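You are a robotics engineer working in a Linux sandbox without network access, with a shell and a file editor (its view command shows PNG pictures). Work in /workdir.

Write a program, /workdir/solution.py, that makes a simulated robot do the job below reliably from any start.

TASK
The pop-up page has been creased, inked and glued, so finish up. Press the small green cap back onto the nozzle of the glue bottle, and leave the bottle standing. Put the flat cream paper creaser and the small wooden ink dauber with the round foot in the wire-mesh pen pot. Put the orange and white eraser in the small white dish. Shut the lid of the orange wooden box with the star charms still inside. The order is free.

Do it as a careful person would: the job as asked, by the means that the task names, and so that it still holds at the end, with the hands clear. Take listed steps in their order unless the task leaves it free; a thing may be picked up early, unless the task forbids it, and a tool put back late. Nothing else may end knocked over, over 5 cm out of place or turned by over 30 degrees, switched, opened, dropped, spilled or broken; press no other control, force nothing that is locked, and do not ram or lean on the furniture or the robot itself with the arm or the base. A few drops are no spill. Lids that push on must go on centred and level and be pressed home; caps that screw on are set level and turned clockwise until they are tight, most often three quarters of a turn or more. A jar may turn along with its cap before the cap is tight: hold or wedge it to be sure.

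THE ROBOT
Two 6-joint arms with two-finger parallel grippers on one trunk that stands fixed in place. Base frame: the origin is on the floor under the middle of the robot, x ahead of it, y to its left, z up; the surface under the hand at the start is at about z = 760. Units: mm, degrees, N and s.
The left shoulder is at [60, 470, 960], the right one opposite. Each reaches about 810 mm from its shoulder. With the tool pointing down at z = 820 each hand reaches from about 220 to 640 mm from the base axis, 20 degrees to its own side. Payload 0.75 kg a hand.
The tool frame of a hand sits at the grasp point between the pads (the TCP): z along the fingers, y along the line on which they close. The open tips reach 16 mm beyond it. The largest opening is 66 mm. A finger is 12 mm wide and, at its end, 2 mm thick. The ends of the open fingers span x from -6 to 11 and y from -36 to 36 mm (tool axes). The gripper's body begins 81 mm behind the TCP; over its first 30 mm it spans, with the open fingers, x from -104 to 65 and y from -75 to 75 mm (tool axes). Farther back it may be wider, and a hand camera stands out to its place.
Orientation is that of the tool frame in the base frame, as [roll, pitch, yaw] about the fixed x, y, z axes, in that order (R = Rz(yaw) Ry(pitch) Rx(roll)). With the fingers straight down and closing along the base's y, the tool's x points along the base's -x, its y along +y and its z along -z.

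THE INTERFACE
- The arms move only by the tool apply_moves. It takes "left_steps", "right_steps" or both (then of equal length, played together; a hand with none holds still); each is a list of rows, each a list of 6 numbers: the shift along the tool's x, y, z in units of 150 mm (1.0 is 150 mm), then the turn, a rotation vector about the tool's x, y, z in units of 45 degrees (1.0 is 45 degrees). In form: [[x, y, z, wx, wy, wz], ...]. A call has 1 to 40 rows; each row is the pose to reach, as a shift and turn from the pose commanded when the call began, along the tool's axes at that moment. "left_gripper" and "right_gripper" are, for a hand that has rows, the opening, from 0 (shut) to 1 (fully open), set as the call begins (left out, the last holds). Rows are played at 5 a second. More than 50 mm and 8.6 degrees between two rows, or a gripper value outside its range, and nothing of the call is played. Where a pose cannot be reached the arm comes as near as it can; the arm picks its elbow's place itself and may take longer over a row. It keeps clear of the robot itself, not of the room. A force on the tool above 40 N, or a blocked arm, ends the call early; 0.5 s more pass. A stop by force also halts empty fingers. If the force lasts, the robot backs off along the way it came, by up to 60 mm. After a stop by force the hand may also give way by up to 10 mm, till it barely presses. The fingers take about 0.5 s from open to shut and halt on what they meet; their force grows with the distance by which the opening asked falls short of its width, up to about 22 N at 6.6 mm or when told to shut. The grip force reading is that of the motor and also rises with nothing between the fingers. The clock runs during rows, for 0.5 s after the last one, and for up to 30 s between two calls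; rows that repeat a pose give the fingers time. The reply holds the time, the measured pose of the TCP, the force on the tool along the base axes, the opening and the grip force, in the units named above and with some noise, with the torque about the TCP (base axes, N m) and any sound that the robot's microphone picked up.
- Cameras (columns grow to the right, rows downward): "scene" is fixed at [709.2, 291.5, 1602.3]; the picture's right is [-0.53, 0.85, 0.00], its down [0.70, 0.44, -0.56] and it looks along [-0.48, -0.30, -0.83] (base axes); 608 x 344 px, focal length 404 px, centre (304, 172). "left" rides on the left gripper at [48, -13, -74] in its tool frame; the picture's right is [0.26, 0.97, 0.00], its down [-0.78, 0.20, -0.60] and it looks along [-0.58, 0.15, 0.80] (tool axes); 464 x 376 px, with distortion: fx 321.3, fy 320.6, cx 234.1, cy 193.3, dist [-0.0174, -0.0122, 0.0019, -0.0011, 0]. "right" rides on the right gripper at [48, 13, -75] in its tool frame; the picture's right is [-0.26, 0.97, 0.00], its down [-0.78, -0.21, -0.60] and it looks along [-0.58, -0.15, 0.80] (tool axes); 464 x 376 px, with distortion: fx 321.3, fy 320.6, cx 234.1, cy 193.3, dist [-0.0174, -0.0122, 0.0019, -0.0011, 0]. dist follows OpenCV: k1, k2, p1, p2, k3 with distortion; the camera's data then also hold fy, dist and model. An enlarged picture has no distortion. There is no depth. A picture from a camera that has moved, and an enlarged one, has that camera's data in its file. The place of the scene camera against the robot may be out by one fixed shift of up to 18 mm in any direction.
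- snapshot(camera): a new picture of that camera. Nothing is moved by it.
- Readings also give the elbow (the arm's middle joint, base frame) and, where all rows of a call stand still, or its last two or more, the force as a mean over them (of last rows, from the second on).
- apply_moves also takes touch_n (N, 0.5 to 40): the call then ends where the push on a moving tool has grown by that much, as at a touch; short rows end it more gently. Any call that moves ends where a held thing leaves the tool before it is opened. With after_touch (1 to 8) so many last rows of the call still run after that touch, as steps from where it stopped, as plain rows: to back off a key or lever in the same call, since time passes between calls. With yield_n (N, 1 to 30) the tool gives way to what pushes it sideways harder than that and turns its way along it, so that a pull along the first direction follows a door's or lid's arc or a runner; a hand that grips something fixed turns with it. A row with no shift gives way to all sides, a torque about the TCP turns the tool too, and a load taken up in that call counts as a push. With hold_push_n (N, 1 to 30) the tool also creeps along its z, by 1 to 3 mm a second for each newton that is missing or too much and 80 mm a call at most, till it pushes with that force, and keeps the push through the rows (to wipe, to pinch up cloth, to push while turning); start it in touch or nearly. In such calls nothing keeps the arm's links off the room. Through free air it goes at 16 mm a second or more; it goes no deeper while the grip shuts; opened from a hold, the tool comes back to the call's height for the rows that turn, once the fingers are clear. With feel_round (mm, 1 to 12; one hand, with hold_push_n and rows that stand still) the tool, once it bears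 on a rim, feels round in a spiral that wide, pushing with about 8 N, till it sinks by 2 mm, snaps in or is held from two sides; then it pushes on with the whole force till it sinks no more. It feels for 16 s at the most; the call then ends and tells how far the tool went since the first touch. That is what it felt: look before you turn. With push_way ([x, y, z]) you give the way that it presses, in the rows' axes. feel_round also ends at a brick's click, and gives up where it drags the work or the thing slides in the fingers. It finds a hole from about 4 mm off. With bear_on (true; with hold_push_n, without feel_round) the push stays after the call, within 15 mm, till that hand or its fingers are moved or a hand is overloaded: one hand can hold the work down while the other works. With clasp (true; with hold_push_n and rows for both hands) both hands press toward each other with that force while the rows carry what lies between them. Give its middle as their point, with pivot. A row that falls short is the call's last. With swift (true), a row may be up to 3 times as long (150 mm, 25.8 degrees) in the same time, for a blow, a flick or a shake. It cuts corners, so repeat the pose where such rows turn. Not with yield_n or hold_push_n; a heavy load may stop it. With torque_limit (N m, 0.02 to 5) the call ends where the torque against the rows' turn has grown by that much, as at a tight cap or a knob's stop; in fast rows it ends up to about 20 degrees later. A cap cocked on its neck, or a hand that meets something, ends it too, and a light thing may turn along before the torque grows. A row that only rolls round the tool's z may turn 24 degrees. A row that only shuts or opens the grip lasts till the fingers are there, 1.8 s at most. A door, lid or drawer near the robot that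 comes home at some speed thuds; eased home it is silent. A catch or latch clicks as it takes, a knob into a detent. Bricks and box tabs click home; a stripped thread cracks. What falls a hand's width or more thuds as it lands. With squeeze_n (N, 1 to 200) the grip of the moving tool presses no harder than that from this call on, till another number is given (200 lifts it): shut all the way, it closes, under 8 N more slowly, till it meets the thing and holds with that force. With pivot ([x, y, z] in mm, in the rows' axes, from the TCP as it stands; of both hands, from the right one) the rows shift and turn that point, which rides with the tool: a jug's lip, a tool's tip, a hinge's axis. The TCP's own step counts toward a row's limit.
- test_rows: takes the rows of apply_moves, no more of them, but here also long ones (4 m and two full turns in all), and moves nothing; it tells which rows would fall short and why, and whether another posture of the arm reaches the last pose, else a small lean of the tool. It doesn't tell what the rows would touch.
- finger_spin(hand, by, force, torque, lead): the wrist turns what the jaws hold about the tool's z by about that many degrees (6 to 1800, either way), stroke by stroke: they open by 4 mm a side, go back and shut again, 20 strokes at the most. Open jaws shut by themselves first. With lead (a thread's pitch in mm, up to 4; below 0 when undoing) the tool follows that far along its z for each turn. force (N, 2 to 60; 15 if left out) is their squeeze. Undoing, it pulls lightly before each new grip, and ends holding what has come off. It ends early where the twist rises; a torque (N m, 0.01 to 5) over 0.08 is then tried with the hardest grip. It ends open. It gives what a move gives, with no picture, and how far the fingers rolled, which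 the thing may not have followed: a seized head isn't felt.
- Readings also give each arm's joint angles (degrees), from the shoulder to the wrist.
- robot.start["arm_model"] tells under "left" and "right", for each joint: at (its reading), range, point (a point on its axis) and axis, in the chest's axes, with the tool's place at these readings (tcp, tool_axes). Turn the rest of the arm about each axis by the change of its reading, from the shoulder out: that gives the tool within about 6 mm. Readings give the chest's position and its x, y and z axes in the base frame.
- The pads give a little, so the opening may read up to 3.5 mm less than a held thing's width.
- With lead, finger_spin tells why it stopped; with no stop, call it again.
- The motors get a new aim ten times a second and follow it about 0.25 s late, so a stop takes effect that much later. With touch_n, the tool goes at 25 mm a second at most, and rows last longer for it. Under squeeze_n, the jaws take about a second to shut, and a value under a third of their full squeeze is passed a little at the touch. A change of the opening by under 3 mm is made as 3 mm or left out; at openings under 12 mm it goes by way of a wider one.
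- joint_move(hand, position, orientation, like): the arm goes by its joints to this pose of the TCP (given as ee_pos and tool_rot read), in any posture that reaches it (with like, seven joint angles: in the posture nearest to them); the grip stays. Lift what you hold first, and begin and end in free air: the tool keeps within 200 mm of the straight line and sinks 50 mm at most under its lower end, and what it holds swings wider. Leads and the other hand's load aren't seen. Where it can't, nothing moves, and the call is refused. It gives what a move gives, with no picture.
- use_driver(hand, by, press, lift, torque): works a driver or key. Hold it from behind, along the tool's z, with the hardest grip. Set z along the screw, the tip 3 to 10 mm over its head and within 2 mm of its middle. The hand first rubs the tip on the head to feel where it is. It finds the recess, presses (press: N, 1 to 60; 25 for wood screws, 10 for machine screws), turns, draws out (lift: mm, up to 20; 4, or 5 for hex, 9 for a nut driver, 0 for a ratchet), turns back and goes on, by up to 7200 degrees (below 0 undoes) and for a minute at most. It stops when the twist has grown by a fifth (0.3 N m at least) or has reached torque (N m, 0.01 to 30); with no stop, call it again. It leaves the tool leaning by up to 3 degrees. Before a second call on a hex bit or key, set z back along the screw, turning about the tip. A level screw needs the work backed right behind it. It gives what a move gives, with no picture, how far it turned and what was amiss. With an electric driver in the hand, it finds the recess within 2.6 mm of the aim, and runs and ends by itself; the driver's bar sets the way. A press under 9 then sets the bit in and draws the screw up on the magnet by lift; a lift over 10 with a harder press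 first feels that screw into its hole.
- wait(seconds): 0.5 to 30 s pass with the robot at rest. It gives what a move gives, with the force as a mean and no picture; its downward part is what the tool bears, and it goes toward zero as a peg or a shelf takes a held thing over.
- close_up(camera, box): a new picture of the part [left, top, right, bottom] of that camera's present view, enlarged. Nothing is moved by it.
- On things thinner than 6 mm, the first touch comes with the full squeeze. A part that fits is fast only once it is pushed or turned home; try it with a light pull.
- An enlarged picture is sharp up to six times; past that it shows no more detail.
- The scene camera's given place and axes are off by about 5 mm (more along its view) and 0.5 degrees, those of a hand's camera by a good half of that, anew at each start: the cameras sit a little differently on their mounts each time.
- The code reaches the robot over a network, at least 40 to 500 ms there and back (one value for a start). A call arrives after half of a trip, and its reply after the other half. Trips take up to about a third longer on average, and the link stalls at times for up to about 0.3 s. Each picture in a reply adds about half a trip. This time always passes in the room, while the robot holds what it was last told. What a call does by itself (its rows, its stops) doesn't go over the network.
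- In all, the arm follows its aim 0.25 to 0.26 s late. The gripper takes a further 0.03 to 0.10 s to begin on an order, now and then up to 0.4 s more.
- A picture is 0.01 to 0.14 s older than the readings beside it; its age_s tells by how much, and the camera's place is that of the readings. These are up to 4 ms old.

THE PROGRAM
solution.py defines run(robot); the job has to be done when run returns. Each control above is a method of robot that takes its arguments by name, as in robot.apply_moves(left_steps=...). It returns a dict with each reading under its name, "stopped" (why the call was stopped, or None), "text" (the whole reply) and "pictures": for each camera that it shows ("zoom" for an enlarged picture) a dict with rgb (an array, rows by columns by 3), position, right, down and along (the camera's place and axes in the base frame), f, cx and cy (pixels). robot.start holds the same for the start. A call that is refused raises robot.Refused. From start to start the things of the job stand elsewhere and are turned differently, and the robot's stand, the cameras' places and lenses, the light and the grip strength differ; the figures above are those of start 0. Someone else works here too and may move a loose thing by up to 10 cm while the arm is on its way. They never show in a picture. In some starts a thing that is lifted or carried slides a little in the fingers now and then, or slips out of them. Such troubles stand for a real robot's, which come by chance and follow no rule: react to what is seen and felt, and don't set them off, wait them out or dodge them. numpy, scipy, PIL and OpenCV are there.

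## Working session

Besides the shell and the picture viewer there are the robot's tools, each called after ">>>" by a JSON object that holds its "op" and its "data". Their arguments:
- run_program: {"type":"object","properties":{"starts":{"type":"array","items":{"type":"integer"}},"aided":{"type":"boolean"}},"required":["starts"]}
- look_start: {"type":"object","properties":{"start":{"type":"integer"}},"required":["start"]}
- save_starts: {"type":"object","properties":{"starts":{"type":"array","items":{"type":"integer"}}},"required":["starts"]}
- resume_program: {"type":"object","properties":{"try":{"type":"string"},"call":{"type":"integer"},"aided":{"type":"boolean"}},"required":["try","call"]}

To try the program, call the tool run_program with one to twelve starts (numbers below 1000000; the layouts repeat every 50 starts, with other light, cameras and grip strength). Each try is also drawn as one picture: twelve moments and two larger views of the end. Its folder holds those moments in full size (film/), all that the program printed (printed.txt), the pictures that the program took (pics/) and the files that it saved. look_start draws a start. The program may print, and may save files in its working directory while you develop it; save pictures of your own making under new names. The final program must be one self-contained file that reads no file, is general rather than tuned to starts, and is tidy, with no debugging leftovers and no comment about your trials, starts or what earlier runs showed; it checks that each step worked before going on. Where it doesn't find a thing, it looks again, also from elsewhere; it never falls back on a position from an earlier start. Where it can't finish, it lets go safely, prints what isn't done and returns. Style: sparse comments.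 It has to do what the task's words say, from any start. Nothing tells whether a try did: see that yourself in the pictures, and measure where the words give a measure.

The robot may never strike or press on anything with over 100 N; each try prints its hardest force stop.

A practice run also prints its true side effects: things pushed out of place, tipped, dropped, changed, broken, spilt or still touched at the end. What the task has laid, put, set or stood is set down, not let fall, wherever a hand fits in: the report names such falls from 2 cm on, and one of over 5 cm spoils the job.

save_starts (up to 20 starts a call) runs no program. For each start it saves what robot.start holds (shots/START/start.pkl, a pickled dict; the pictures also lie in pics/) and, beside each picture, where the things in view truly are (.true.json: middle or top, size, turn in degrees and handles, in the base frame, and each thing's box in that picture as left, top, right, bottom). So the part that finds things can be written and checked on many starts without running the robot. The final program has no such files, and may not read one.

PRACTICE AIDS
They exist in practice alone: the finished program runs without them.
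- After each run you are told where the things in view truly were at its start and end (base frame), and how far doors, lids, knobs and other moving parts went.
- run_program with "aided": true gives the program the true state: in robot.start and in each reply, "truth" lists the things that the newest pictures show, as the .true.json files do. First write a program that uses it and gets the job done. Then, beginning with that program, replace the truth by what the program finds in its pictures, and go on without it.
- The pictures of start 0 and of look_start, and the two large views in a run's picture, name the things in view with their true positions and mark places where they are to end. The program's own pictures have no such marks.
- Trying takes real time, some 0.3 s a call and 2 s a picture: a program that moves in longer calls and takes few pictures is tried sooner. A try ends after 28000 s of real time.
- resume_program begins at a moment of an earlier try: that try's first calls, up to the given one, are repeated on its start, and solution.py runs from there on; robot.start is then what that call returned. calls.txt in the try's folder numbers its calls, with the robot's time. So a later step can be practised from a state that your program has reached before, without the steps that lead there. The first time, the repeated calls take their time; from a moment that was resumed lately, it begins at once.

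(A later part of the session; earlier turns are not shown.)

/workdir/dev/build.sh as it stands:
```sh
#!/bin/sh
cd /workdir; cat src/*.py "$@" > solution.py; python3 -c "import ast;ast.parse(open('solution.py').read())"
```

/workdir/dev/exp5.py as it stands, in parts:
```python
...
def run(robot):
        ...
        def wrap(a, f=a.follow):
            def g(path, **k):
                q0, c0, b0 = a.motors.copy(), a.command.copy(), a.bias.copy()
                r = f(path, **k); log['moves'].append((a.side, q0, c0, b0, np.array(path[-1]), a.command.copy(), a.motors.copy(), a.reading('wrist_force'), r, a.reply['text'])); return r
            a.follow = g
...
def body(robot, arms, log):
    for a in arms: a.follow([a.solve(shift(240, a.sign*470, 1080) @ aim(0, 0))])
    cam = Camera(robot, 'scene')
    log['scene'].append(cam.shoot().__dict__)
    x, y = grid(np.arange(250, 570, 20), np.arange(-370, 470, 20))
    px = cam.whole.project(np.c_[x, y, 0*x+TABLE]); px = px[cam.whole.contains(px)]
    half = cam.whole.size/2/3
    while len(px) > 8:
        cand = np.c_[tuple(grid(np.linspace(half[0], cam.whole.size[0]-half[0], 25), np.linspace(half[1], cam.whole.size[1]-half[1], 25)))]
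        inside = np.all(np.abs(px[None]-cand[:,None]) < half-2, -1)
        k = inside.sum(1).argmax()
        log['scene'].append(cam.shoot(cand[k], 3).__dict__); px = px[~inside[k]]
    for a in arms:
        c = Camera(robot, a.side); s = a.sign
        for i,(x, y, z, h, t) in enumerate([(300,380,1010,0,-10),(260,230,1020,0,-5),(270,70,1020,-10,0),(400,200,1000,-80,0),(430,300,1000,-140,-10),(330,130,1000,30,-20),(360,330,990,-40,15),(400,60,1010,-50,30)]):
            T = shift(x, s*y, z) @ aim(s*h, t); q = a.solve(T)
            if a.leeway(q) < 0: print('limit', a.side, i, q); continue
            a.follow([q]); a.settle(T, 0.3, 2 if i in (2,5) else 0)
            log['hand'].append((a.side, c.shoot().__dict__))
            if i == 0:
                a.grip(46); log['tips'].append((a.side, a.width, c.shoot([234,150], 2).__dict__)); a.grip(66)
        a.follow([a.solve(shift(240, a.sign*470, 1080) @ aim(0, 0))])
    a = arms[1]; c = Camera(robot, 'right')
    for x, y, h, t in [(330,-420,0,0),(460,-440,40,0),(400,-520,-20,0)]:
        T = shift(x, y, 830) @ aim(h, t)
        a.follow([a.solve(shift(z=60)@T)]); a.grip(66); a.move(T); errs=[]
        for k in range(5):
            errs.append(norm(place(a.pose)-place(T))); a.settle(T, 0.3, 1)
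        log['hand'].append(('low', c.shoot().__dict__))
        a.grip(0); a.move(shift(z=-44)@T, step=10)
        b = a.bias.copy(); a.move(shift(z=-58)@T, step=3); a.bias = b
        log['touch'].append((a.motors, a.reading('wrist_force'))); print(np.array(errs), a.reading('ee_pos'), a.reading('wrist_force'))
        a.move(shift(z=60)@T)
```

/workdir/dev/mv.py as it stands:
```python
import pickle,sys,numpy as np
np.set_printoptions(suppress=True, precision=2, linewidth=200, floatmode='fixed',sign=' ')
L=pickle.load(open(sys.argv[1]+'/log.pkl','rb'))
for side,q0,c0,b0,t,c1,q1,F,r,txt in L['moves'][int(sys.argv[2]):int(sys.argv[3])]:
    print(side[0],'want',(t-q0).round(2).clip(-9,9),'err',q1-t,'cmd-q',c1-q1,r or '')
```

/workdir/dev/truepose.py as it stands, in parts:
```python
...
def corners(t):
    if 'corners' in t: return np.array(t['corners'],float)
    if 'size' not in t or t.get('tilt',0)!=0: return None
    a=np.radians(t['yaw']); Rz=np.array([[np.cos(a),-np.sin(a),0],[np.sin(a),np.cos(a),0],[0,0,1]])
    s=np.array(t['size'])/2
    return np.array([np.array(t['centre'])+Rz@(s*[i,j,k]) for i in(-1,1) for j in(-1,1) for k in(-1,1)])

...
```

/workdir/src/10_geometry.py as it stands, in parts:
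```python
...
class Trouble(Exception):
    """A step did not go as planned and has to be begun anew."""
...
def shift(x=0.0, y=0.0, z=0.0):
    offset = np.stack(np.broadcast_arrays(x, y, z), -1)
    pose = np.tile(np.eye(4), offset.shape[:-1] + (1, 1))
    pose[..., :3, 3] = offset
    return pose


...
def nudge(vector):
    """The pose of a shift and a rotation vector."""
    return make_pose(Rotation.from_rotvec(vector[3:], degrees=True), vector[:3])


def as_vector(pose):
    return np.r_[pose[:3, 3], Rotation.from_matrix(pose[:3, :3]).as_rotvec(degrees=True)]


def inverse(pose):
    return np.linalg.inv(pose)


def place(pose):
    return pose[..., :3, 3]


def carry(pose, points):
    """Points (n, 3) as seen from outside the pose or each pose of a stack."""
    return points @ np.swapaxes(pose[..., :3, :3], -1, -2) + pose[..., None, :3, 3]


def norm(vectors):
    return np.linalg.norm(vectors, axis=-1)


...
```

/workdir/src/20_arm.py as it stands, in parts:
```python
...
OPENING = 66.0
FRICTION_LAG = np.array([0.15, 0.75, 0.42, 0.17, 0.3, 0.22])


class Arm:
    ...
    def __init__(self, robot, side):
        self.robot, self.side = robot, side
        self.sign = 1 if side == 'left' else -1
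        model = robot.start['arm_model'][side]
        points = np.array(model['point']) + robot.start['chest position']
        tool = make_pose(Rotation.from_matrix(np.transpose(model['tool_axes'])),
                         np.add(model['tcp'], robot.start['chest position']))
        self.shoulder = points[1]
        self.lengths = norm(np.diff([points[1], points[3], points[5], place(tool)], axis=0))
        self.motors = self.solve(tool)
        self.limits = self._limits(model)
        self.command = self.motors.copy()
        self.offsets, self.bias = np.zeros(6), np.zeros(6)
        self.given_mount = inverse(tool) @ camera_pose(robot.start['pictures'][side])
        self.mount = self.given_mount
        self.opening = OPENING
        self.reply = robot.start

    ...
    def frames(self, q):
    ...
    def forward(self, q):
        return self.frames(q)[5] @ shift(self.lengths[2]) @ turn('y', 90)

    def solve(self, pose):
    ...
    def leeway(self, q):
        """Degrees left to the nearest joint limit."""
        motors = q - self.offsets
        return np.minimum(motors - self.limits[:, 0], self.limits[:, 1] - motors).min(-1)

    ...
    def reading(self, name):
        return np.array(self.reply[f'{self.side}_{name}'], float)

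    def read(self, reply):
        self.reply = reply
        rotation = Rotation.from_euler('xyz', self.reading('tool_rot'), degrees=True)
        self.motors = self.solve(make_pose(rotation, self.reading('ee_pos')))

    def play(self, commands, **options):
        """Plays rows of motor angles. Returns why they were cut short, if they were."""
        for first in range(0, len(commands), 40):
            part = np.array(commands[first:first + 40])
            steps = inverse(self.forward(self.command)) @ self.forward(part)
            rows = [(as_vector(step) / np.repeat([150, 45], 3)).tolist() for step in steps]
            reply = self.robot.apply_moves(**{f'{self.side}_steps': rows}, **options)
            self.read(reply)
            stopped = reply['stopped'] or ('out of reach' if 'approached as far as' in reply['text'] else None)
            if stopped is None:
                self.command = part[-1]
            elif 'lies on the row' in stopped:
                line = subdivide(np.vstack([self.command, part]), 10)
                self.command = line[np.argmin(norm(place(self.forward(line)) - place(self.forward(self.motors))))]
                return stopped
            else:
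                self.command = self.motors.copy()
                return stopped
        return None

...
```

```bash
cd /workdir && python3 - <<'E'
import pickle,numpy as np,glob
np.set_printoptions(suppress=True, precision=2, linewidth=200, floatmode='fixed',sign=' ')
L=pickle.load(open(sorted(glob.glob('runs/*_start0'))[-1]+'/log.pkl','rb'))
print(L[0][-1][:600])
for i,(tag,c,q,t,F,M,st) in enumerate(L):
    if i>0 and (i<64 or i>=len(L)-7 or tag in('hold','sync')): print('%-4s'%tag,'%.1f'%t,'c-q',c-q,'dq',q-L[i-1][2] if tag not in('far','sync') else '')
E
```

```text
time_s: 2.0
left_ee_pos: [322.9, 146.1, 1044.1]
left_tool_rot: [179.4, -0.4, -180.0]
left_wrist_force: [-3.9, 3.3, -3.9]
left_moment: [-0.23, -0.31, -0.01]
left_width: 65.9
left_grasp_force: 0.1
left_joint angles: [51.0, 11.8, 0.0, 77.8, -0.1, 91.1, 50.9]
left_elbow: [134.9, 376.9, 1241.8]
right_ee_pos: [327.9, -418.9, 893.0]
right_tool_rot: [-179.6, -1.6, 179.9]
right_wrist_force: [12.2, 4.0, -1.1]
right_moment: [0.0, 0.41, -0.08]
right_width: 65.9
right_grasp_force: 0.1
right_joint angles: [10.8, -5.2, 0.0, 130.0, 0.0, 56.8, 10.9]
right_elbow: [92.0, -464.0, 1264.1]
chest position: [-0.1, -0
s+1  3.0 c-q [-0.19 -1.22  0.09  0.21 -0.05 -0.45] dq [-0.08 -0.12  0.14  0.00 -0.02  0.02]
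s+1  4.0 c-q [-0.00 -0.97 -0.10 -0.11  0.12 -0.02] dq [-0.09 -0.05  0.35  0.42 -0.06 -0.32]
s+1  5.0 c-q [ 0.01 -0.81  0.11 -0.06  0.02  0.01] dq [ 0.09  0.04 -0.06  0.05  0.22  0.07]
s+1  5.9 c-q [ 0.14 -0.54  0.06 -0.00  0.08  0.17] dq [-0.03 -0.07  0.20  0.04  0.06 -0.06]
s+1  6.9 c-q [ 0.01 -0.41  0.10  0.16  0.17  0.10] dq [ 0.23  0.07  0.12 -0.07  0.03  0.17]
s+1  7.9 c-q [ 0.15 -0.23  0.02 -0.18  0.20  0.49] dq [-0.05  0.02  0.23  0.44  0.09 -0.29]
s+1  9.0 c-q [ 0.03 -0.01  0.02  0.06  0.22 -0.31] dq [ 0.23 -0.02  0.15 -0.14  0.10  0.90]
s+1  9.9 c-q [ 0.03 -0.04  0.15  0.02  0.11 -0.33] dq [ 0.10  0.23  0.02  0.13  0.23  0.12]
s+1  10.9 c-q [ 0.23 -0.05 -0.02 -0.14  0.19 -0.08] dq [-0.11  0.21  0.32  0.26  0.04 -0.16]
s+1  11.9 c-q [-0.07 -0.02  0.07  0.03  0.32 -0.01] dq [ 0.41  0.17  0.06 -0.07 -0.01  0.04]
s+1  12.9 c-q [-0.01  0.03 -0.01 -0.02  0.23  0.14] dq [ 0.03  0.15  0.23  0.15  0.21 -0.05]
s+1  13.8 c-q [ 0.08  0.18 -0.11  0.09  0.25  0.22] dq [ 0.02  0.05  0.26 -0.02  0.10  0.02]
hold 15.6 c-q [ 0.07  0.12 -0.17  0.07  0.27  0.23] dq [ 0.00  0.06  0.06  0.03 -0.02 -0.01]
hold 19.3 c-q [ 0.00  0.16 -0.30  0.12  0.24 -0.16] dq [ 0.07 -0.04  0.13 -0.05  0.03  0.40]
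s-1  20.3 c-q [-0.09 -0.09 -0.40  0.00  0.02 -0.15] dq [-0.00  0.05 -0.05  0.01  0.10 -0.11]
s-1  21.2 c-q [-0.14 -0.32 -0.51 -0.07 -0.01 -0.22] dq [-0.05  0.03 -0.04 -0.03 -0.08 -0.03]
s-1  22.2 c-q [-0.20 -0.44 -0.58 -0.11 -0.09 -0.31] dq [-0.04 -0.08 -0.07 -0.05 -0.05 -0.01]
s-1  23.1 c-q [ 0.07 -0.77 -0.53 -0.26 -0.17 -0.01] dq [-0.37  0.13 -0.20  0.05 -0.04 -0.39]
s-1  24.1 c-q [ 0.04 -0.87 -0.61 -0.03 -0.21 -0.03] dq [-0.07 -0.11 -0.07 -0.33 -0.08 -0.09]
s-1  25.1 c-q [-0.06 -1.11 -0.56 -0.04 -0.09 -0.18] dq [-0.01  0.04 -0.20 -0.09 -0.24  0.05]
s-1  26.0 c-q [-0.19 -1.29 -0.63  0.03 -0.14 -0.30] dq [ 0.03 -0.02 -0.09 -0.17 -0.07  0.02]
s-1  27.0 c-q [-0.30 -1.49 -0.56  0.00 -0.18 -0.46] dq [ 0.02  0.00 -0.21 -0.07 -0.08  0.06]
s-1  28.0 c-q [-0.12 -1.56 -0.63 -0.10 -0.11 -0.28] dq [-0.28 -0.14 -0.08  0.00 -0.19 -0.28]
s-1  28.9 c-q [-0.11 -1.48 -0.66 -0.19 -0.23  0.12] dq [-0.11 -0.28 -0.13 -0.01 -0.00 -0.50]
s-1  29.9 c-q [ 0.02 -1.63 -0.51 -0.31 -0.28  0.16] dq [-0.24 -0.05 -0.30  0.02 -0.07 -0.14]
s-1  31.0 c-q [-0.05 -1.46 -0.56  0.01 -0.12 -0.15] dq [-0.02 -0.37 -0.10 -0.41 -0.28  0.21]
hold 32.7 c-q [-0.05 -1.42 -0.51  0.03 -0.11 -0.16] dq [-0.00 -0.04 -0.05 -0.02 -0.01  0.01]
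hold 36.5 c-q [-0.11 -1.38 -0.43  0.07 -0.03 -0.24] dq [ 0.06 -0.04 -0.08 -0.04 -0.08  0.08]
s+1  37.5 c-q [-0.01 -1.18 -0.24  0.17  0.04 -0.14] dq [-0.00 -0.01 -0.04 -0.00  0.05 -0.00]
s+1  38.5 c-q [ 0.13 -0.90 -0.15 -0.08  0.20  0.19] dq [-0.04 -0.07  0.06  0.35 -0.04 -0.23]
s+1  39.4 c-q [-0.09 -0.74 -0.01  0.10  0.25 -0.17] dq [ 0.32  0.03  0.01 -0.08  0.07  0.47]
s+1  40.4 c-q [ 0.10 -0.53  0.08  0.04  0.25  0.10] dq [-0.09 -0.01  0.06  0.16  0.12 -0.18]
s+1  41.4 c-q [ 0.04 -0.31 -0.12  0.18  0.39  0.12] dq [ 0.16 -0.02  0.36 -0.05 -0.03  0.09]
s+1  42.4 c-q [ 0.01 -0.14 -0.08  0.14  0.16 -0.22] dq [ 0.12  0.03  0.10  0.14  0.36  0.44]
s+1  43.4 c-q [ 0.11 -0.00 -0.02  0.12 -0.06 -0.06] dq [ 0.00  0.06  0.10  0.12  0.33 -0.06]
s+1  44.3 c-q [ 0.01  0.18 -0.06  0.18  0.07  0.07] dq [ 0.20  0.01  0.18  0.05 -0.00 -0.03]
s+1  45.3 c-q [ 0.03 -0.13 -0.00  0.09  0.11  0.09] dq [ 0.08  0.51  0.10  0.18  0.07  0.08]
s+1  46.2 c-q [-0.17 -0.05  0.13  0.23  0.16 -0.22] dq [ 0.29  0.12  0.02 -0.03  0.07  0.41]
s+1  47.2 c-q [-0.08 -0.01  0.05  0.10  0.20  0.11] dq [ 0.01  0.16  0.23  0.23  0.08 -0.22]
s+1  48.2 c-q [ 0.07 -0.06  0.03 -0.06  0.26  0.20] dq [-0.05  0.24  0.17  0.26  0.06  0.01]
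hold 50.0 c-q [ 0.09 -0.07 -0.03 -0.08  0.24  0.23] dq [-0.01  0.02  0.06  0.02  0.02 -0.03]
hold 53.7 c-q [ 0.05 -0.05 -0.18 -0.12  0.28  0.12] dq [ 0.04 -0.02  0.15  0.04 -0.04  0.11]
r    54.6 c-q [-0.00 -1.70 -0.61 -0.30  0.02  0.43] dq [-0.60 -1.68 -3.21 -2.95  0.07  0.14]
r    55.6 c-q [ 0.01  0.00  0.17  0.21 -0.15 -0.18] dq [-0.14  0.14  1.23  3.16  0.17 -3.03]
r    56.6 c-q [ 0.30 -1.63 -0.04 -0.38  0.21  0.26] dq [ 0.71 -1.16  0.96 -2.45 -0.16  1.71]
r    57.5 c-q [-0.05 -0.00 -0.78 -0.31 -0.21  0.40] dq [-1.88 -0.07 -2.07 -0.28 -0.36  0.28]
r    58.5 c-q [ 0.52 -0.20  0.07  0.09 -0.15  0.36] dq [ 0.69  0.05  3.03  3.03  0.00  0.05]
r    59.5 c-q [ 0.26 -0.17 -0.56 -0.22 -0.60 -0.06] dq [ 0.56 -0.01 -2.82 -0.73 -0.19 -0.94]
r    60.5 c-q [-0.08  0.02  0.46 -0.28 -0.29  0.12] dq [-0.47  1.81  2.17 -1.40 -0.13 -0.13]
r    61.4 c-q [ 0.35 -1.65 -0.65  0.16 -0.57  0.34] dq [ 0.00 -0.54 -1.05  1.69 -1.10  0.98]
r    62.4 c-q [-0.30  0.24 -0.05 -0.10  0.43 -0.50] dq [-1.39  0.09  0.98 -2.34  1.61 -1.42]
r    63.4 c-q [ 0.32 -1.70 -0.70  0.07 -0.33  0.01] dq [ 0.38 -0.78 -0.70  2.06 -1.83 -0.54]
r    64.5 c-q [ 0.09 -1.36 -0.87 -0.04  0.17  0.06] dq [ 0.51 -0.15 -1.26 -0.76 -0.23  2.43]
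r    65.5 c-q [-0.16  0.06  0.09 -0.15  0.44  0.06] dq [-0.57  1.56  0.14 -1.79  1.05  1.03]
r    66.5 c-q [ 0.15 -0.14  0.10  0.37  0.18  0.10] dq [ 0.65  0.25  0.52  0.76  0.23  0.22]
r    67.5 c-q [ 0.27 -1.57 -0.03  0.21 -0.01 -0.09] dq [ 1.91 -0.56  1.16  0.45 -0.18 -0.64]
r    68.4 c-q [-0.16 -0.47 -0.26  0.25 -0.41 -0.06] dq [-1.70  0.00  0.04  1.70 -1.26 -0.25]
r    69.4 c-q [ 0.13  0.10 -0.95  0.01  0.52 -0.07] dq [ 1.75  0.36 -2.10 -0.03  2.54  0.92]
r    70.4 c-q [-0.23 -0.09  0.22 -0.11 -0.42 -0.11] dq [-2.75  0.21  2.33 -0.05 -1.07 -2.86]
r    71.3 c-q [ 0.38 -0.22 -0.76 -0.41 -0.23  0.61] dq [ 2.01 -0.07 -1.51 -0.84 -0.33  2.08]
r    72.3 c-q [-0.20 -1.10 -0.04 -0.45  0.40  0.03] dq [-2.47  0.12  0.66 -2.00  0.47 -3.07]
r    73.3 c-q [ 0.42 -1.57  0.18 -0.06  0.08  0.18] dq [ 2.25 -0.41  1.05 -0.24  0.81  0.05]
sync 75.5 c-q [ 0.14 -0.40 -0.61 -0.13 -0.29 -0.12] dq 
hold 88.9 c-q [ 0.04 -0.20 -0.16  0.17  0.17  0.08] dq [ 0.02  0.01  0.08  0.00  0.01  0.02]
hold 92.7 c-q [ 0.01 -0.23 -0.33  0.24  0.16  0.12] dq [ 0.02  0.03  0.17 -0.07  0.01 -0.04]
hold 106.4 c-q [-0.05 -2.48 -0.55 -0.12 -0.36 -0.25] dq [-0.04 -0.07 -0.05  0.01  0.03 -0.04]
hold 110.2 c-q [-0.02 -2.45 -0.35 -0.12 -0.39 -0.21] dq [-0.03 -0.03 -0.20 -0.00  0.03 -0.04]
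hold 123.8 c-q [-0.07 -0.04 -0.36  0.24  0.10 -0.25] dq [ 0.00  0.07 -0.02  0.01  0.05  0.00]
hold 127.6 c-q [-0.09 -0.09 -0.40  0.23  0.00 -0.26] dq [ 0.02  0.06  0.05  0.01  0.09  0.02]
r    147.4 c-q [-0.28 -0.18 -1.20  0.16 -0.26  0.22] dq [-1.96  0.01 -1.56  0.98 -0.15  0.68]
far  155.2 c-q [ 0.06 -1.85 -0.10 -0.13  0.07  0.11] dq 
far  162.9 c-q [-0.17 -1.38 -0.82 -0.34  0.18  0.00] dq 
far  170.6 c-q [-0.22 -1.54  0.19  0.16 -0.66 -0.43] dq 
far  178.5 c-q [ 0.14  0.08 -0.83 -0.10 -0.30  0.04] dq 
far  186.3 c-q [-0.02 -1.62 -0.19 -0.23 -0.17  0.34] dq 
far  194.1 c-q [ 0.21 -1.59 -0.09 -0.15 -0.32 -0.17] dq 
```

```bash
cd /workdir && python3 - <<'E'
s=open('src/20_arm.py').read()
s=s.replace("FRICTION_LAG = np.array([0.15, 0.75, 0.42, 0.17, 0.3, 0.22])\n","")
s=s.replace("""        self.command = self.motors.copy()
        self.offsets, self.bias = np.zeros(6), np.zeros(6)
""","""        self.command, self.command_known = self.motors.copy(), False
        self.offsets = np.zeros(6)
""")
s=s[:s.index("    def play(self")]+'''    def anchor(self):
        """Rows are steps from the commanded pose, which only a joint move makes known. Needs free air."""
        if not self.command_known:
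            pose = self.forward(self.motors)
            angles = Rotation.from_matrix(pose[:3, :3]).as_euler('xyz', degrees=True)
            self.command, self.command_known = self.motors.copy(), True
            self.read(self.robot.joint_move(hand=self.side, position=place(pose).tolist(), orientation=angles.tolist(),
                                            like=self.reading('joint angles').tolist()))

    def play(self, commands, **options):
        """Plays rows of motor angles. Returns why they were cut short, if they were."""
        for first in range(0, len(commands), 40):
            part = np.array(commands[first:first + 40])
            steps = inverse(self.forward(self.command)) @ self.forward(part)
            rows = [(as_vector(step) / np.repeat([150, 45], 3)).tolist() for step in steps]
            reply = self.robot.apply_moves(**{f'{self.side}_steps': rows}, **options)
            self.read(reply)
            stopped = reply['stopped'] or ('out of reach' if 'approached as far as' in reply['text'] else None)
            if stopped:
                self.command, self.command_known = self.motors.copy(), False
                return stopped
            self.command = part[-1]
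        return None

    def friction(self, q):
        """How far the command has to lead each joint to turn it backward, and forward."""
        reach = norm((place(self.frames(q)[4]) - self.shoulder)[:2])
        return (-np.array([0.13, 0.35 + reach / 230, 0.68, 0.17, 0.27, 0.17]),
                np.array([0.13, 0.0, 0.08, 0.15, 0.27, 0.17]))

    def follow(self, path, step=30.0, **options):
        """Moves through joint angles, leading each joint by the lag that its friction causes."""
        fine = subdivide(np.vstack([self.joints, path]), 40)
        poses = self.forward(fine)
        spans = np.maximum(norm(np.diff(place(poses), axis=0)) / step,
                           norm(np.diff(poses[:, :3, :3], axis=0).reshape(-1, 9)) / 0.15)
        progress = np.r_[0, np.cumsum(spans)]
        count = int(progress[-1]) + 1
        # The last rows of a long move are shorter, so that the arm does not overshoot.
        marks = np.arange(1, count + 1) if count < 3 else np.r_[1:count, count - 0.4, count - 0.1, count]
        rows = np.stack([np.interp(marks * progress[-1] / count, progress, joint) for joint in fine.T], -1)
        lag, commands = self.command - self.motors, []
        for before, row in zip([self.joints, *rows], rows):
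            lag = np.clip(lag + 25 * (row - before), *self.friction(row))
            commands.append(row - self.offsets + lag)
        return self.play(commands, **options)

    def line(self, target, start=None):
        """Joint angles along the straight way to the target."""
        start = self.pose if start is None else start
        way = as_vector(inverse(start) @ target)
        count = int(max(norm(way[:3]) / 10, norm(way[3:]) / 5)) + 1
        return self.solve(np.array([start @ nudge(way * k / count) for k in range(1, count + 1)]))

    def move(self, target, **options):
        path = self.line(target)
        if self.leeway(path).min() < -4:
            raise Trouble('out of reach')
        return self.follow(path, **options)

    def jacobian(self, point):
        """Millimetres by which a point of the tool moves for each degree of each joint."""
        moved = carry(self.forward(self.joints + 0.01 * np.eye(6)), point[None])[:, 0]
        return (moved - carry(self.pose, point[None])).T / 0.01

    def settle(self, goal, point=np.zeros(3), tolerance=0.8, tries=6):
        """Brings a point of the tool to the goal with the three large joints, as the readings tell."""
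        for _ in range(tries):
            error = goal - carry(self.pose, point[None])[0]
            if norm(error) < tolerance:
                break
            slopes = self.jacobian(point)[:, :3]
            wanted = np.linalg.solve(slopes, error)
            wanted = np.r_[wanted * (np.abs(wanted) * norm(slopes.T) > 0.5 * tolerance), 0, 0, 0]
            lag, (backward, forward) = self.command - self.motors, self.friction(self.joints)
            lag = np.select([wanted > 0, wanted < 0], [np.maximum(lag, forward - 0.1), np.minimum(lag, backward + 0.1)], lag)
            self.play([self.motors + wanted + lag])

    def grip(self, opening, rows=3, **options):
        self.opening = float(np.clip(opening, 0, OPENING))
        self.play([self.command] * rows, **{f'{self.side}_gripper': self.opening / OPENING}, **options)


def subdivide(corners, parts):
    marks = np.linspace(0, len(corners) - 1, (len(corners) - 1) * parts + 1)
    return np.stack([np.interp(marks, np.arange(len(corners)), column) for column in corners.T], -1)


'''
open('src/20_arm.py','w').write(s)
s=open('dev/exp5.py').read()
s=s.replace("a.bias.copy()\n                r =","0\n                r =")
s=s.replace("    for a in arms: a.follow([a.solve(shift(240","    for a in arms: a.anchor(); a.follow([a.solve(shift(240",1)
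s=s.replace("a.follow([q]); a.settle(T, 0.3, 2 if i in (2,5) else 0)","a.follow([q])")
s=s.replace("a.settle(T, 0.3, 1)","a.settle(place(T), tolerance=0.6, tries=1)")
s=s.replace("b = a.bias.copy(); a.move(shift(z=-58)@T, step=3); a.bias = b","a.move(shift(z=-57)@T, step=3)")
s=s.replace("""        a.move(shift(z=60)@T)
""","""        a.move(shift(z=60)@T)
""")
open('dev/exp5.py','w').write(s)
E
dev/build.sh dev/exp5.py
```

```text
(no output)
```

>>> {"op": "run_program", "data": {"starts": [1,2], "aided": true}}

```text
start 1: the program ran to its end; ended at 148 s after 84 calls; force stops 0; side effects: none; picture: runs/011_start1/film.png
truly, at the start (base frame, mm): eraser middle [342.0, -155.0, 766.0], turned 113.0 degrees; trinket dish middle [278.0, 53.0, 773.0], turned -103.0 degrees; glue bottle middle [449.0, -51.0, 845.0], turned -98.0 degrees; ink dauber middle [470.0, 372.0, 795.0], turned 62.0 degrees; pen pot middle [444.0, 143.0, 809.0], turned 158.0 degrees; trinket box lid middle [480.0, -180.0, 821.0], turned to 110.0 degrees (shut 0.0, open 110.0); bone folder middle [357.0, 369.0, 763.0], turned -174.0 degrees; glue cap middle [450.0, 20.0, 771.0], turned -90.0 degrees; sailing boat chipboard shape middle [548.0, 83.0, 775.0], turned -90.0 degrees; star charm middle [422.0, -152.0, 765.0], turned -81.0 degrees; seahorse chipboard shape middle [560.0, 149.0, 775.0], turned -90.0 degrees; lighthouse chipboard shape middle [562.0, 120.0, 775.0], turned -90.0 degrees; wooden trinket box middle [430.0, -180.0, 774.0], turned -90.0 degrees; kelp chipboard shape middle [550.0, 40.0, 775.0], turned -90.0 degrees; star charm middle [423.0, -210.0, 765.0], turned -41.0 degrees; star charm middle [439.0, -181.0, 765.0], turned -61.0 degrees
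truly, at the end (base frame, mm): eraser middle [342.0, -155.0, 766.0], turned 113.0 degrees; trinket dish middle [278.0, 53.0, 773.0], turned -103.0 degrees; glue bottle middle [449.0, -51.0, 845.0], turned -98.0 degrees; ink dauber middle [470.0, 372.0, 795.0], turned 62.0 degrees; pen pot middle [444.0, 143.0, 809.0], turned 158.0 degrees; trinket box lid middle [480.0, -180.0, 821.0], turned to 110.0 degrees (shut 0.0, open 110.0); bone folder middle [357.0, 369.0, 763.0], turned -174.0 degrees; stapler arm middle [677.0, -485.0, 792.0], turned to -0.0 degrees (shut 0.0, open 7.0); stapler middle [680.0, -485.0, 774.0], turned -90.0 degrees; embossing folder middle [685.0, -662.0, 801.0], turned to -0.0 degrees (shut 0.0, open 125.0); embosser bed middle [687.0, -660.0, 795.0], slid to 0.0 (shut 0.0, open 184.0); wooden trinket box middle [430.0, -180.0, 774.0], turned -90.0 degrees; roller embosser middle [785.0, -660.0, 812.0], turned -90.0 degrees
truly, parts that move: trinket box lid turns from 0 (shut) to 110 (open) degrees: 110 at the start, 110 to 110 on the way, 110 at the end; journal cover turns from 0 (shut) to 190 (open) degrees: -0 at the start, -0 to -0 on the way, -0 at the end; first journal insert turns from 0 (shut) to 180 (open) degrees: -0 at the start, -0 to -0 on the way, -0 at the end; second journal insert turns from 0 (shut) to 175 (open) degrees: -0 at the start, -0 to -0 on the way, -0 at the end; third journal insert turns from 0 (shut) to 160 (open) degrees: -0 at the start, -0 to -0 on the way, -0 at the end; stapler arm turns from 0 (shut) to 7 (open) degrees: -0 at the start, -0 to -0 on the way, -0 at the end; embossing folder turns from 0 (shut) to 125 (open) degrees: -0 at the start, -0 to -0 on the way, -0 at the end; embosser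 bed slides from 0 (shut) to 184 (open) mm: 0 at the start, 0 to 0 on the way, 0 at the end
[1.4 1.2 0.6 0.7 0.6] [ 330.6 -420.4  776.1] [-19.2  -5.4  24.7]
[0.9 2.5 1.1 0.4 0.4] [ 459.3 -440.2  775.9] [-2.6  0.5 15.3]
[0.7 1.6 1.4 0.9 1.1] [ 398.8 -519.   775.9] [-21.9   3.2  20.5]

start 2: the program crashed; ended at 117 s after 76 calls; force stops 0; side effects: none; picture: runs/011_start2/film.png
truly, at the start (base frame, mm): eraser middle [393.0, -95.0, 766.0], turned 62.0 degrees; trinket dish middle [344.0, 36.0, 773.0], turned 152.0 degrees; glue bottle middle [525.0, -89.0, 845.0], turned 49.0 degrees; ink dauber middle [521.0, 352.0, 795.0], turned 74.0 degrees; pen pot middle [489.0, 90.0, 809.0], turned 95.0 degrees; trinket box lid middle [530.0, -180.0, 821.0], turned to 110.0 degrees (shut 0.0, open 110.0); bone folder middle [369.0, 200.0, 763.0], turned 176.0 degrees; star charm middle [472.0, -152.0, 765.0], turned -81.0 degrees; wooden trinket box middle [480.0, -180.0, 774.0], turned -90.0 degrees; star charm middle [473.0, -210.0, 765.0], turned -41.0 degrees; star charm middle [489.0, -181.0, 765.0], turned -61.0 degrees; glue cap middle [500.0, 20.0, 771.0], turned -90.0 degrees; kelp sticker middle [593.0, -104.0, 774.0], its own corners [[579.0, -75.0, 774.0], [579.0, -132.0, 774.0], [607.0, -132.0, 774.0], [607.0, -75.0, 774.0]], 100% lying open
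truly, at the end (base frame, mm): eraser middle [393.0, -95.0, 766.0], turned 62.0 degrees; trinket dish middle [344.0, 36.0, 773.0], turned 152.0 degrees; glue bottle middle [525.0, -89.0, 845.0], turned 49.0 degrees; ink dauber middle [521.0, 352.0, 795.0], turned 74.0 degrees; pen pot middle [489.0, 90.0, 809.0], turned 95.0 degrees; trinket box lid middle [530.0, -180.0, 821.0], turned to 110.0 degrees (shut 0.0, open 110.0); bone folder middle [369.0, 200.0, 763.0], turned 176.0 degrees; star charm middle [473.0, -210.0, 765.0], turned -41.0 degrees; wooden trinket box middle [480.0, -180.0, 774.0], turned -90.0 degrees; stapler arm middle [727.0, -485.0, 792.0], turned to -0.0 degrees (shut 0.0, open 7.0); stapler middle [730.0, -485.0, 774.0], turned -90.0 degrees; embosser bed middle [737.0, -660.0, 795.0], slid to 0.0 (shut 0.0, open 184.0); embossing folder middle [735.0, -662.0, 801.0], turned to -0.0 degrees (shut 0.0, open 125.0); kelp sticker middle [593.0, -104.0, 774.0], its own corners [[579.0, -75.0, 774.0], [579.0, -132.0, 774.0], [607.0, -132.0, 774.0], [607.0, -75.0, 774.0]], 100% lying open; fair winds sticker middle [626.0, -104.0, 774.0], its own corners [[614.0, -75.0, 774.0], [614.0, -132.0, 774.0], [638.0, -132.0, 774.0], [638.0, -75.0, 774.0]], 100% lying open; herring sticker middle [670.0, -105.0, 774.0], its own corners [[646.0, -77.0, 774.0], [646.0, -133.0, 774.0], [694.0, -133.0, 774.0], [694.0, -77.0, 774.0]], 100% lying open
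truly, parts that move: trinket box lid turns from 0 (shut) to 110 (open) degrees: 110 at the start, 110 to 110 on the way, 110 at the end; journal cover turns from 0 (shut) to 190 (open) degrees: -0 at the start, -0 to -0 on the way, -0 at the end; first journal insert turns from 0 (shut) to 180 (open) degrees: -0 at the start, -0 to -0 on the way, -0 at the end; second journal insert turns from 0 (shut) to 175 (open) degrees: -0 at the start, -0 to -0 on the way, -0 at the end; third journal insert turns from 0 (shut) to 160 (open) degrees: -0 at the start, -0 to -0 on the way, -0 at the end; stapler arm turns from 0 (shut) to 7 (open) degrees: -0 at the start, -0 to -0 on the way, -0 at the end; embossing folder turns from 0 (shut) to 125 (open) degrees: -0 at the start, -0 to -0 on the way, -0 at the end; embosser bed slides from 0 (shut) to 184 (open) mm: 0 at the start, 0 to 0 on the way, 0 at the end
[0.9 0.8 1.  0.8 0.9] [ 330.6 -420.4  776.3] [-2.4 -3.9 21.8]
[1.2 2.5 0.9 0.7 1.2] [ 459.2 -440.3  776.5] [-1.9 -1.8 15.2]
Traceback (most recent call last):
  File "solution.py", line 319, in run
    try: body(robot, arms, log)
         ~~~~^^^^^^^^^^^^^^^^^^
  File "solution.py", line 353, in body
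    a.move(shift(z=60)@T)
    ~~~~~~^^^^^^^^^^^^^^^
  File "solution.py", line 227, in move
    return self.follow(path, **options)
           ~~~~~~~~~~~^^^^^^^^^^^^^^^^^
  File "solution.py", line 316, in g
    r = f(path, **k); log['moves'].append((a.side, q0, c0, b0, np.array(path[-1]), a.command.copy(), a.motors.copy(), a.reading('wrist_force'), r, a.reply['text'])); return r
  File "solution.py", line 214, in follow
    return self.play(commands, **options)
           ~~~~~~~~~^^^^^^^^^^^^^^^^^^^^^
  File "solution.py", line 184, in play
    reply = self.robot.apply_moves(**{f'{self.side}_steps': rows}, **options)
Refused: row 1 steps farther than a row can; nothing moved
```

```bash
cd /workdir && python3 dev/mv.py runs/011_start1 12 34 | cut -c1-150
```

```text
r want [ 9.00  6.32 -8.55  0.58 -3.48  9.00] err [ 0.03  0.34 -0.05  0.09  0.05  0.00] cmd-q [ 0.10 -0.34 -0.63  0.06 -0.32  0.17] 
r want [ 9.00  9.00 -9.00 -3.81  4.22  4.93] err [ 0.10  0.38 -0.17 -0.09  0.23  0.10] cmd-q [ 0.03 -0.38 -0.51 -0.08  0.04  0.07] 
r want [-9.00 -3.73  8.96  0.09 -5.67 -9.00] err [ 0.08 -0.26 -0.03  0.12 -0.01  0.27] cmd-q [-0.21 -1.98  0.11  0.03 -0.26 -0.44] 
r want [-9.00 -7.42  9.00 -9.00 -7.00 -9.00] err [-0.02 -0.09  0.02  0.07 -0.13 -0.05] cmd-q [-0.11 -1.97  0.06 -0.24 -0.14 -0.12] 
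r want [ 9.00  9.00 -9.00  9.00  9.00  9.00] err [-0.13  0.57 -0.44 -0.17  0.39  0.12] cmd-q [ 0.26 -0.57 -0.24  0.32 -0.12  0.05] 
r want [-9.00 -9.00  9.00 -9.00 -9.00 -9.00] err [-0.16  0.04 -0.19  0.16  0.31 -0.03] cmd-q [ 0.03 -1.61  0.27 -0.33 -0.58 -0.14] 
r want [ 9.00  9.00 -9.00 -5.66 -9.00  9.00] err [ 0.12  0.31 -0.10 -0.14  0.29  0.10] cmd-q [ 0.01 -0.31 -0.58 -0.03 -0.56  0.07] 
r want [-9.00 -9.00  9.00  0.41  9.00 -0.64] err [-0.21 -0.44  0.17  0.10  0.17 -0.60] cmd-q [ 0.08 -0.69 -0.09  0.05  0.10  0.43] 
r want [ 9.00  9.00  9.00 -0.10 -9.00  9.00] err [-0.06 -0.23  0.05 -0.04 -0.01 -0.34] cmd-q [ 0.19  0.23  0.03 -0.13 -0.26  0.51] 
r want [ 0.01  9.00  4.28  0.04 -9.00  0.28] err [ 0.18  0.02 -0.18 -0.03  0.06  0.41] cmd-q [-0.05 -0.02  0.26  0.18 -0.33 -0.24] 
r want [ 0.13  8.49  1.33  0.06 -9.00 -0.31] err [-0.07 -0.35  0.24  0.09 -0.21 -0.14] cmd-q [ 0.20  0.35 -0.16  0.06 -0.06 -0.03] 
r want [ 0.07  2.95 -0.04 -0.09 -2.59  0.14] err [-0.16 -0.62 -0.06  0.17  0.56 -0.41] cmd-q [ 0.29  0.62 -0.62 -0.34 -0.83  0.58] 
r want [ 0.16 -9.00 -6.16 -0.17  9.00  0.41] err [ 0.22  0.15  0.05 -0.08  0.02  0.16] cmd-q [-0.09 -1.69 -0.73 -0.09  0.25  0.01] 
r want [-6.42  9.00 -9.00  0.08  6.99 -9.00] err [ 0.04  0.08  0.01  0.19  0.03  0.05] cmd-q [-0.17 -0.08 -0.69 -0.04  0.24 -0.22] 
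r want [-0.08  6.12  3.79 -0.03 -9.00 -0.26] err [ 0.04  0.09  0.07 -0.18 -0.14  0.15] cmd-q [-0.17 -0.09  0.01  0.01 -0.13 -0.32] 
r want [-0.19  5.81  1.01  0.27 -6.43  0.04] err [ 0.20  0.19 -0.04 -0.28 -0.05  0.60] cmd-q [-0.33 -0.19  0.12  0.43 -0.22 -0.43] 
r want [-0.20  1.58  0.20  0.28 -1.89 -0.60] err [-0.10 -0.44  0.05  0.24  0.51 -0.37] cmd-q [-0.03  0.44  0.03 -0.09 -0.78  0.20] 
r want [ 0.10 -9.00 -5.28 -0.24  9.00  0.37] err [-0.10 -0.01  0.01  0.12  0.19 -0.26] cmd-q [ 0.23 -2.09 -0.69 -0.29  0.08  0.43] 
r want [-9.00 -9.00  9.00 -0.12 -4.36  9.00] err [-0.07 -0.13 -0.01 -0.14  0.06 -0.19] cmd-q [-0.06 -1.72  0.09 -0.03 -0.33  0.36] 
r want [ 0.08  7.44  3.91  0.14 -9.00  0.11] err [ 0.17 -0.02  0.03 -0.14  0.01  0.06] cmd-q [-0.04  0.02  0.05  0.29 -0.28  0.11] 
r want [ 0.07  6.73  1.21 -0.18 -7.60 -0.40] err [-0.03  0.11  0.20  0.19 -0.23 -0.38] cmd-q [ 0.16 -0.11 -0.12 -0.36 -0.04  0.21] 
r want [ 0.03  1.97 -0.03 -0.19 -2.02  0.38] err [ 0.28 -0.52  0.07 -0.42  0.71  0.42] cmd-q [-0.15  0.52 -0.75  0.25 -0.98 -0.25] 
```

```bash
cd /workdir && python3 - <<'E'
s=open('src/20_arm.py').read()
s=s.replace('''        for first in range(0, len(commands), 40):
            part = np.array(commands[first:first + 40])
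''','''        commands = self._within_step_limits(commands)
        for first in range(0, len(commands), 40):
            part = np.array(commands[first:first + 40])
''')
s=s.replace('''    def friction(self, q):''','''    def _within_step_limits(self, commands):
        rows = []
        for before, row in zip([self.command, *commands], commands):
            step = as_vector(inverse(self.forward(before)) @ self.forward(row))
            rows.extend(subdivide(np.array([before, row]), int(max(norm(step[:3]) / 44, norm(step[3:]) / 7.6)) + 1)[1:])
        return rows

    def friction(self, q):''')
open('src/20_arm.py','w').write(s)
s=open('dev/exp5.py').read()
s=s.replace("[(330,-420,0,0),(460,-440,40,0),(400,-520,-20,0)]","[(460,-440,40,0)]")
s=s.replace("range(5)","range(1)")
open('dev/exp5.py','w').write(s)
E
dev/build.sh dev/exp5.py
```

```text
(no output)
```

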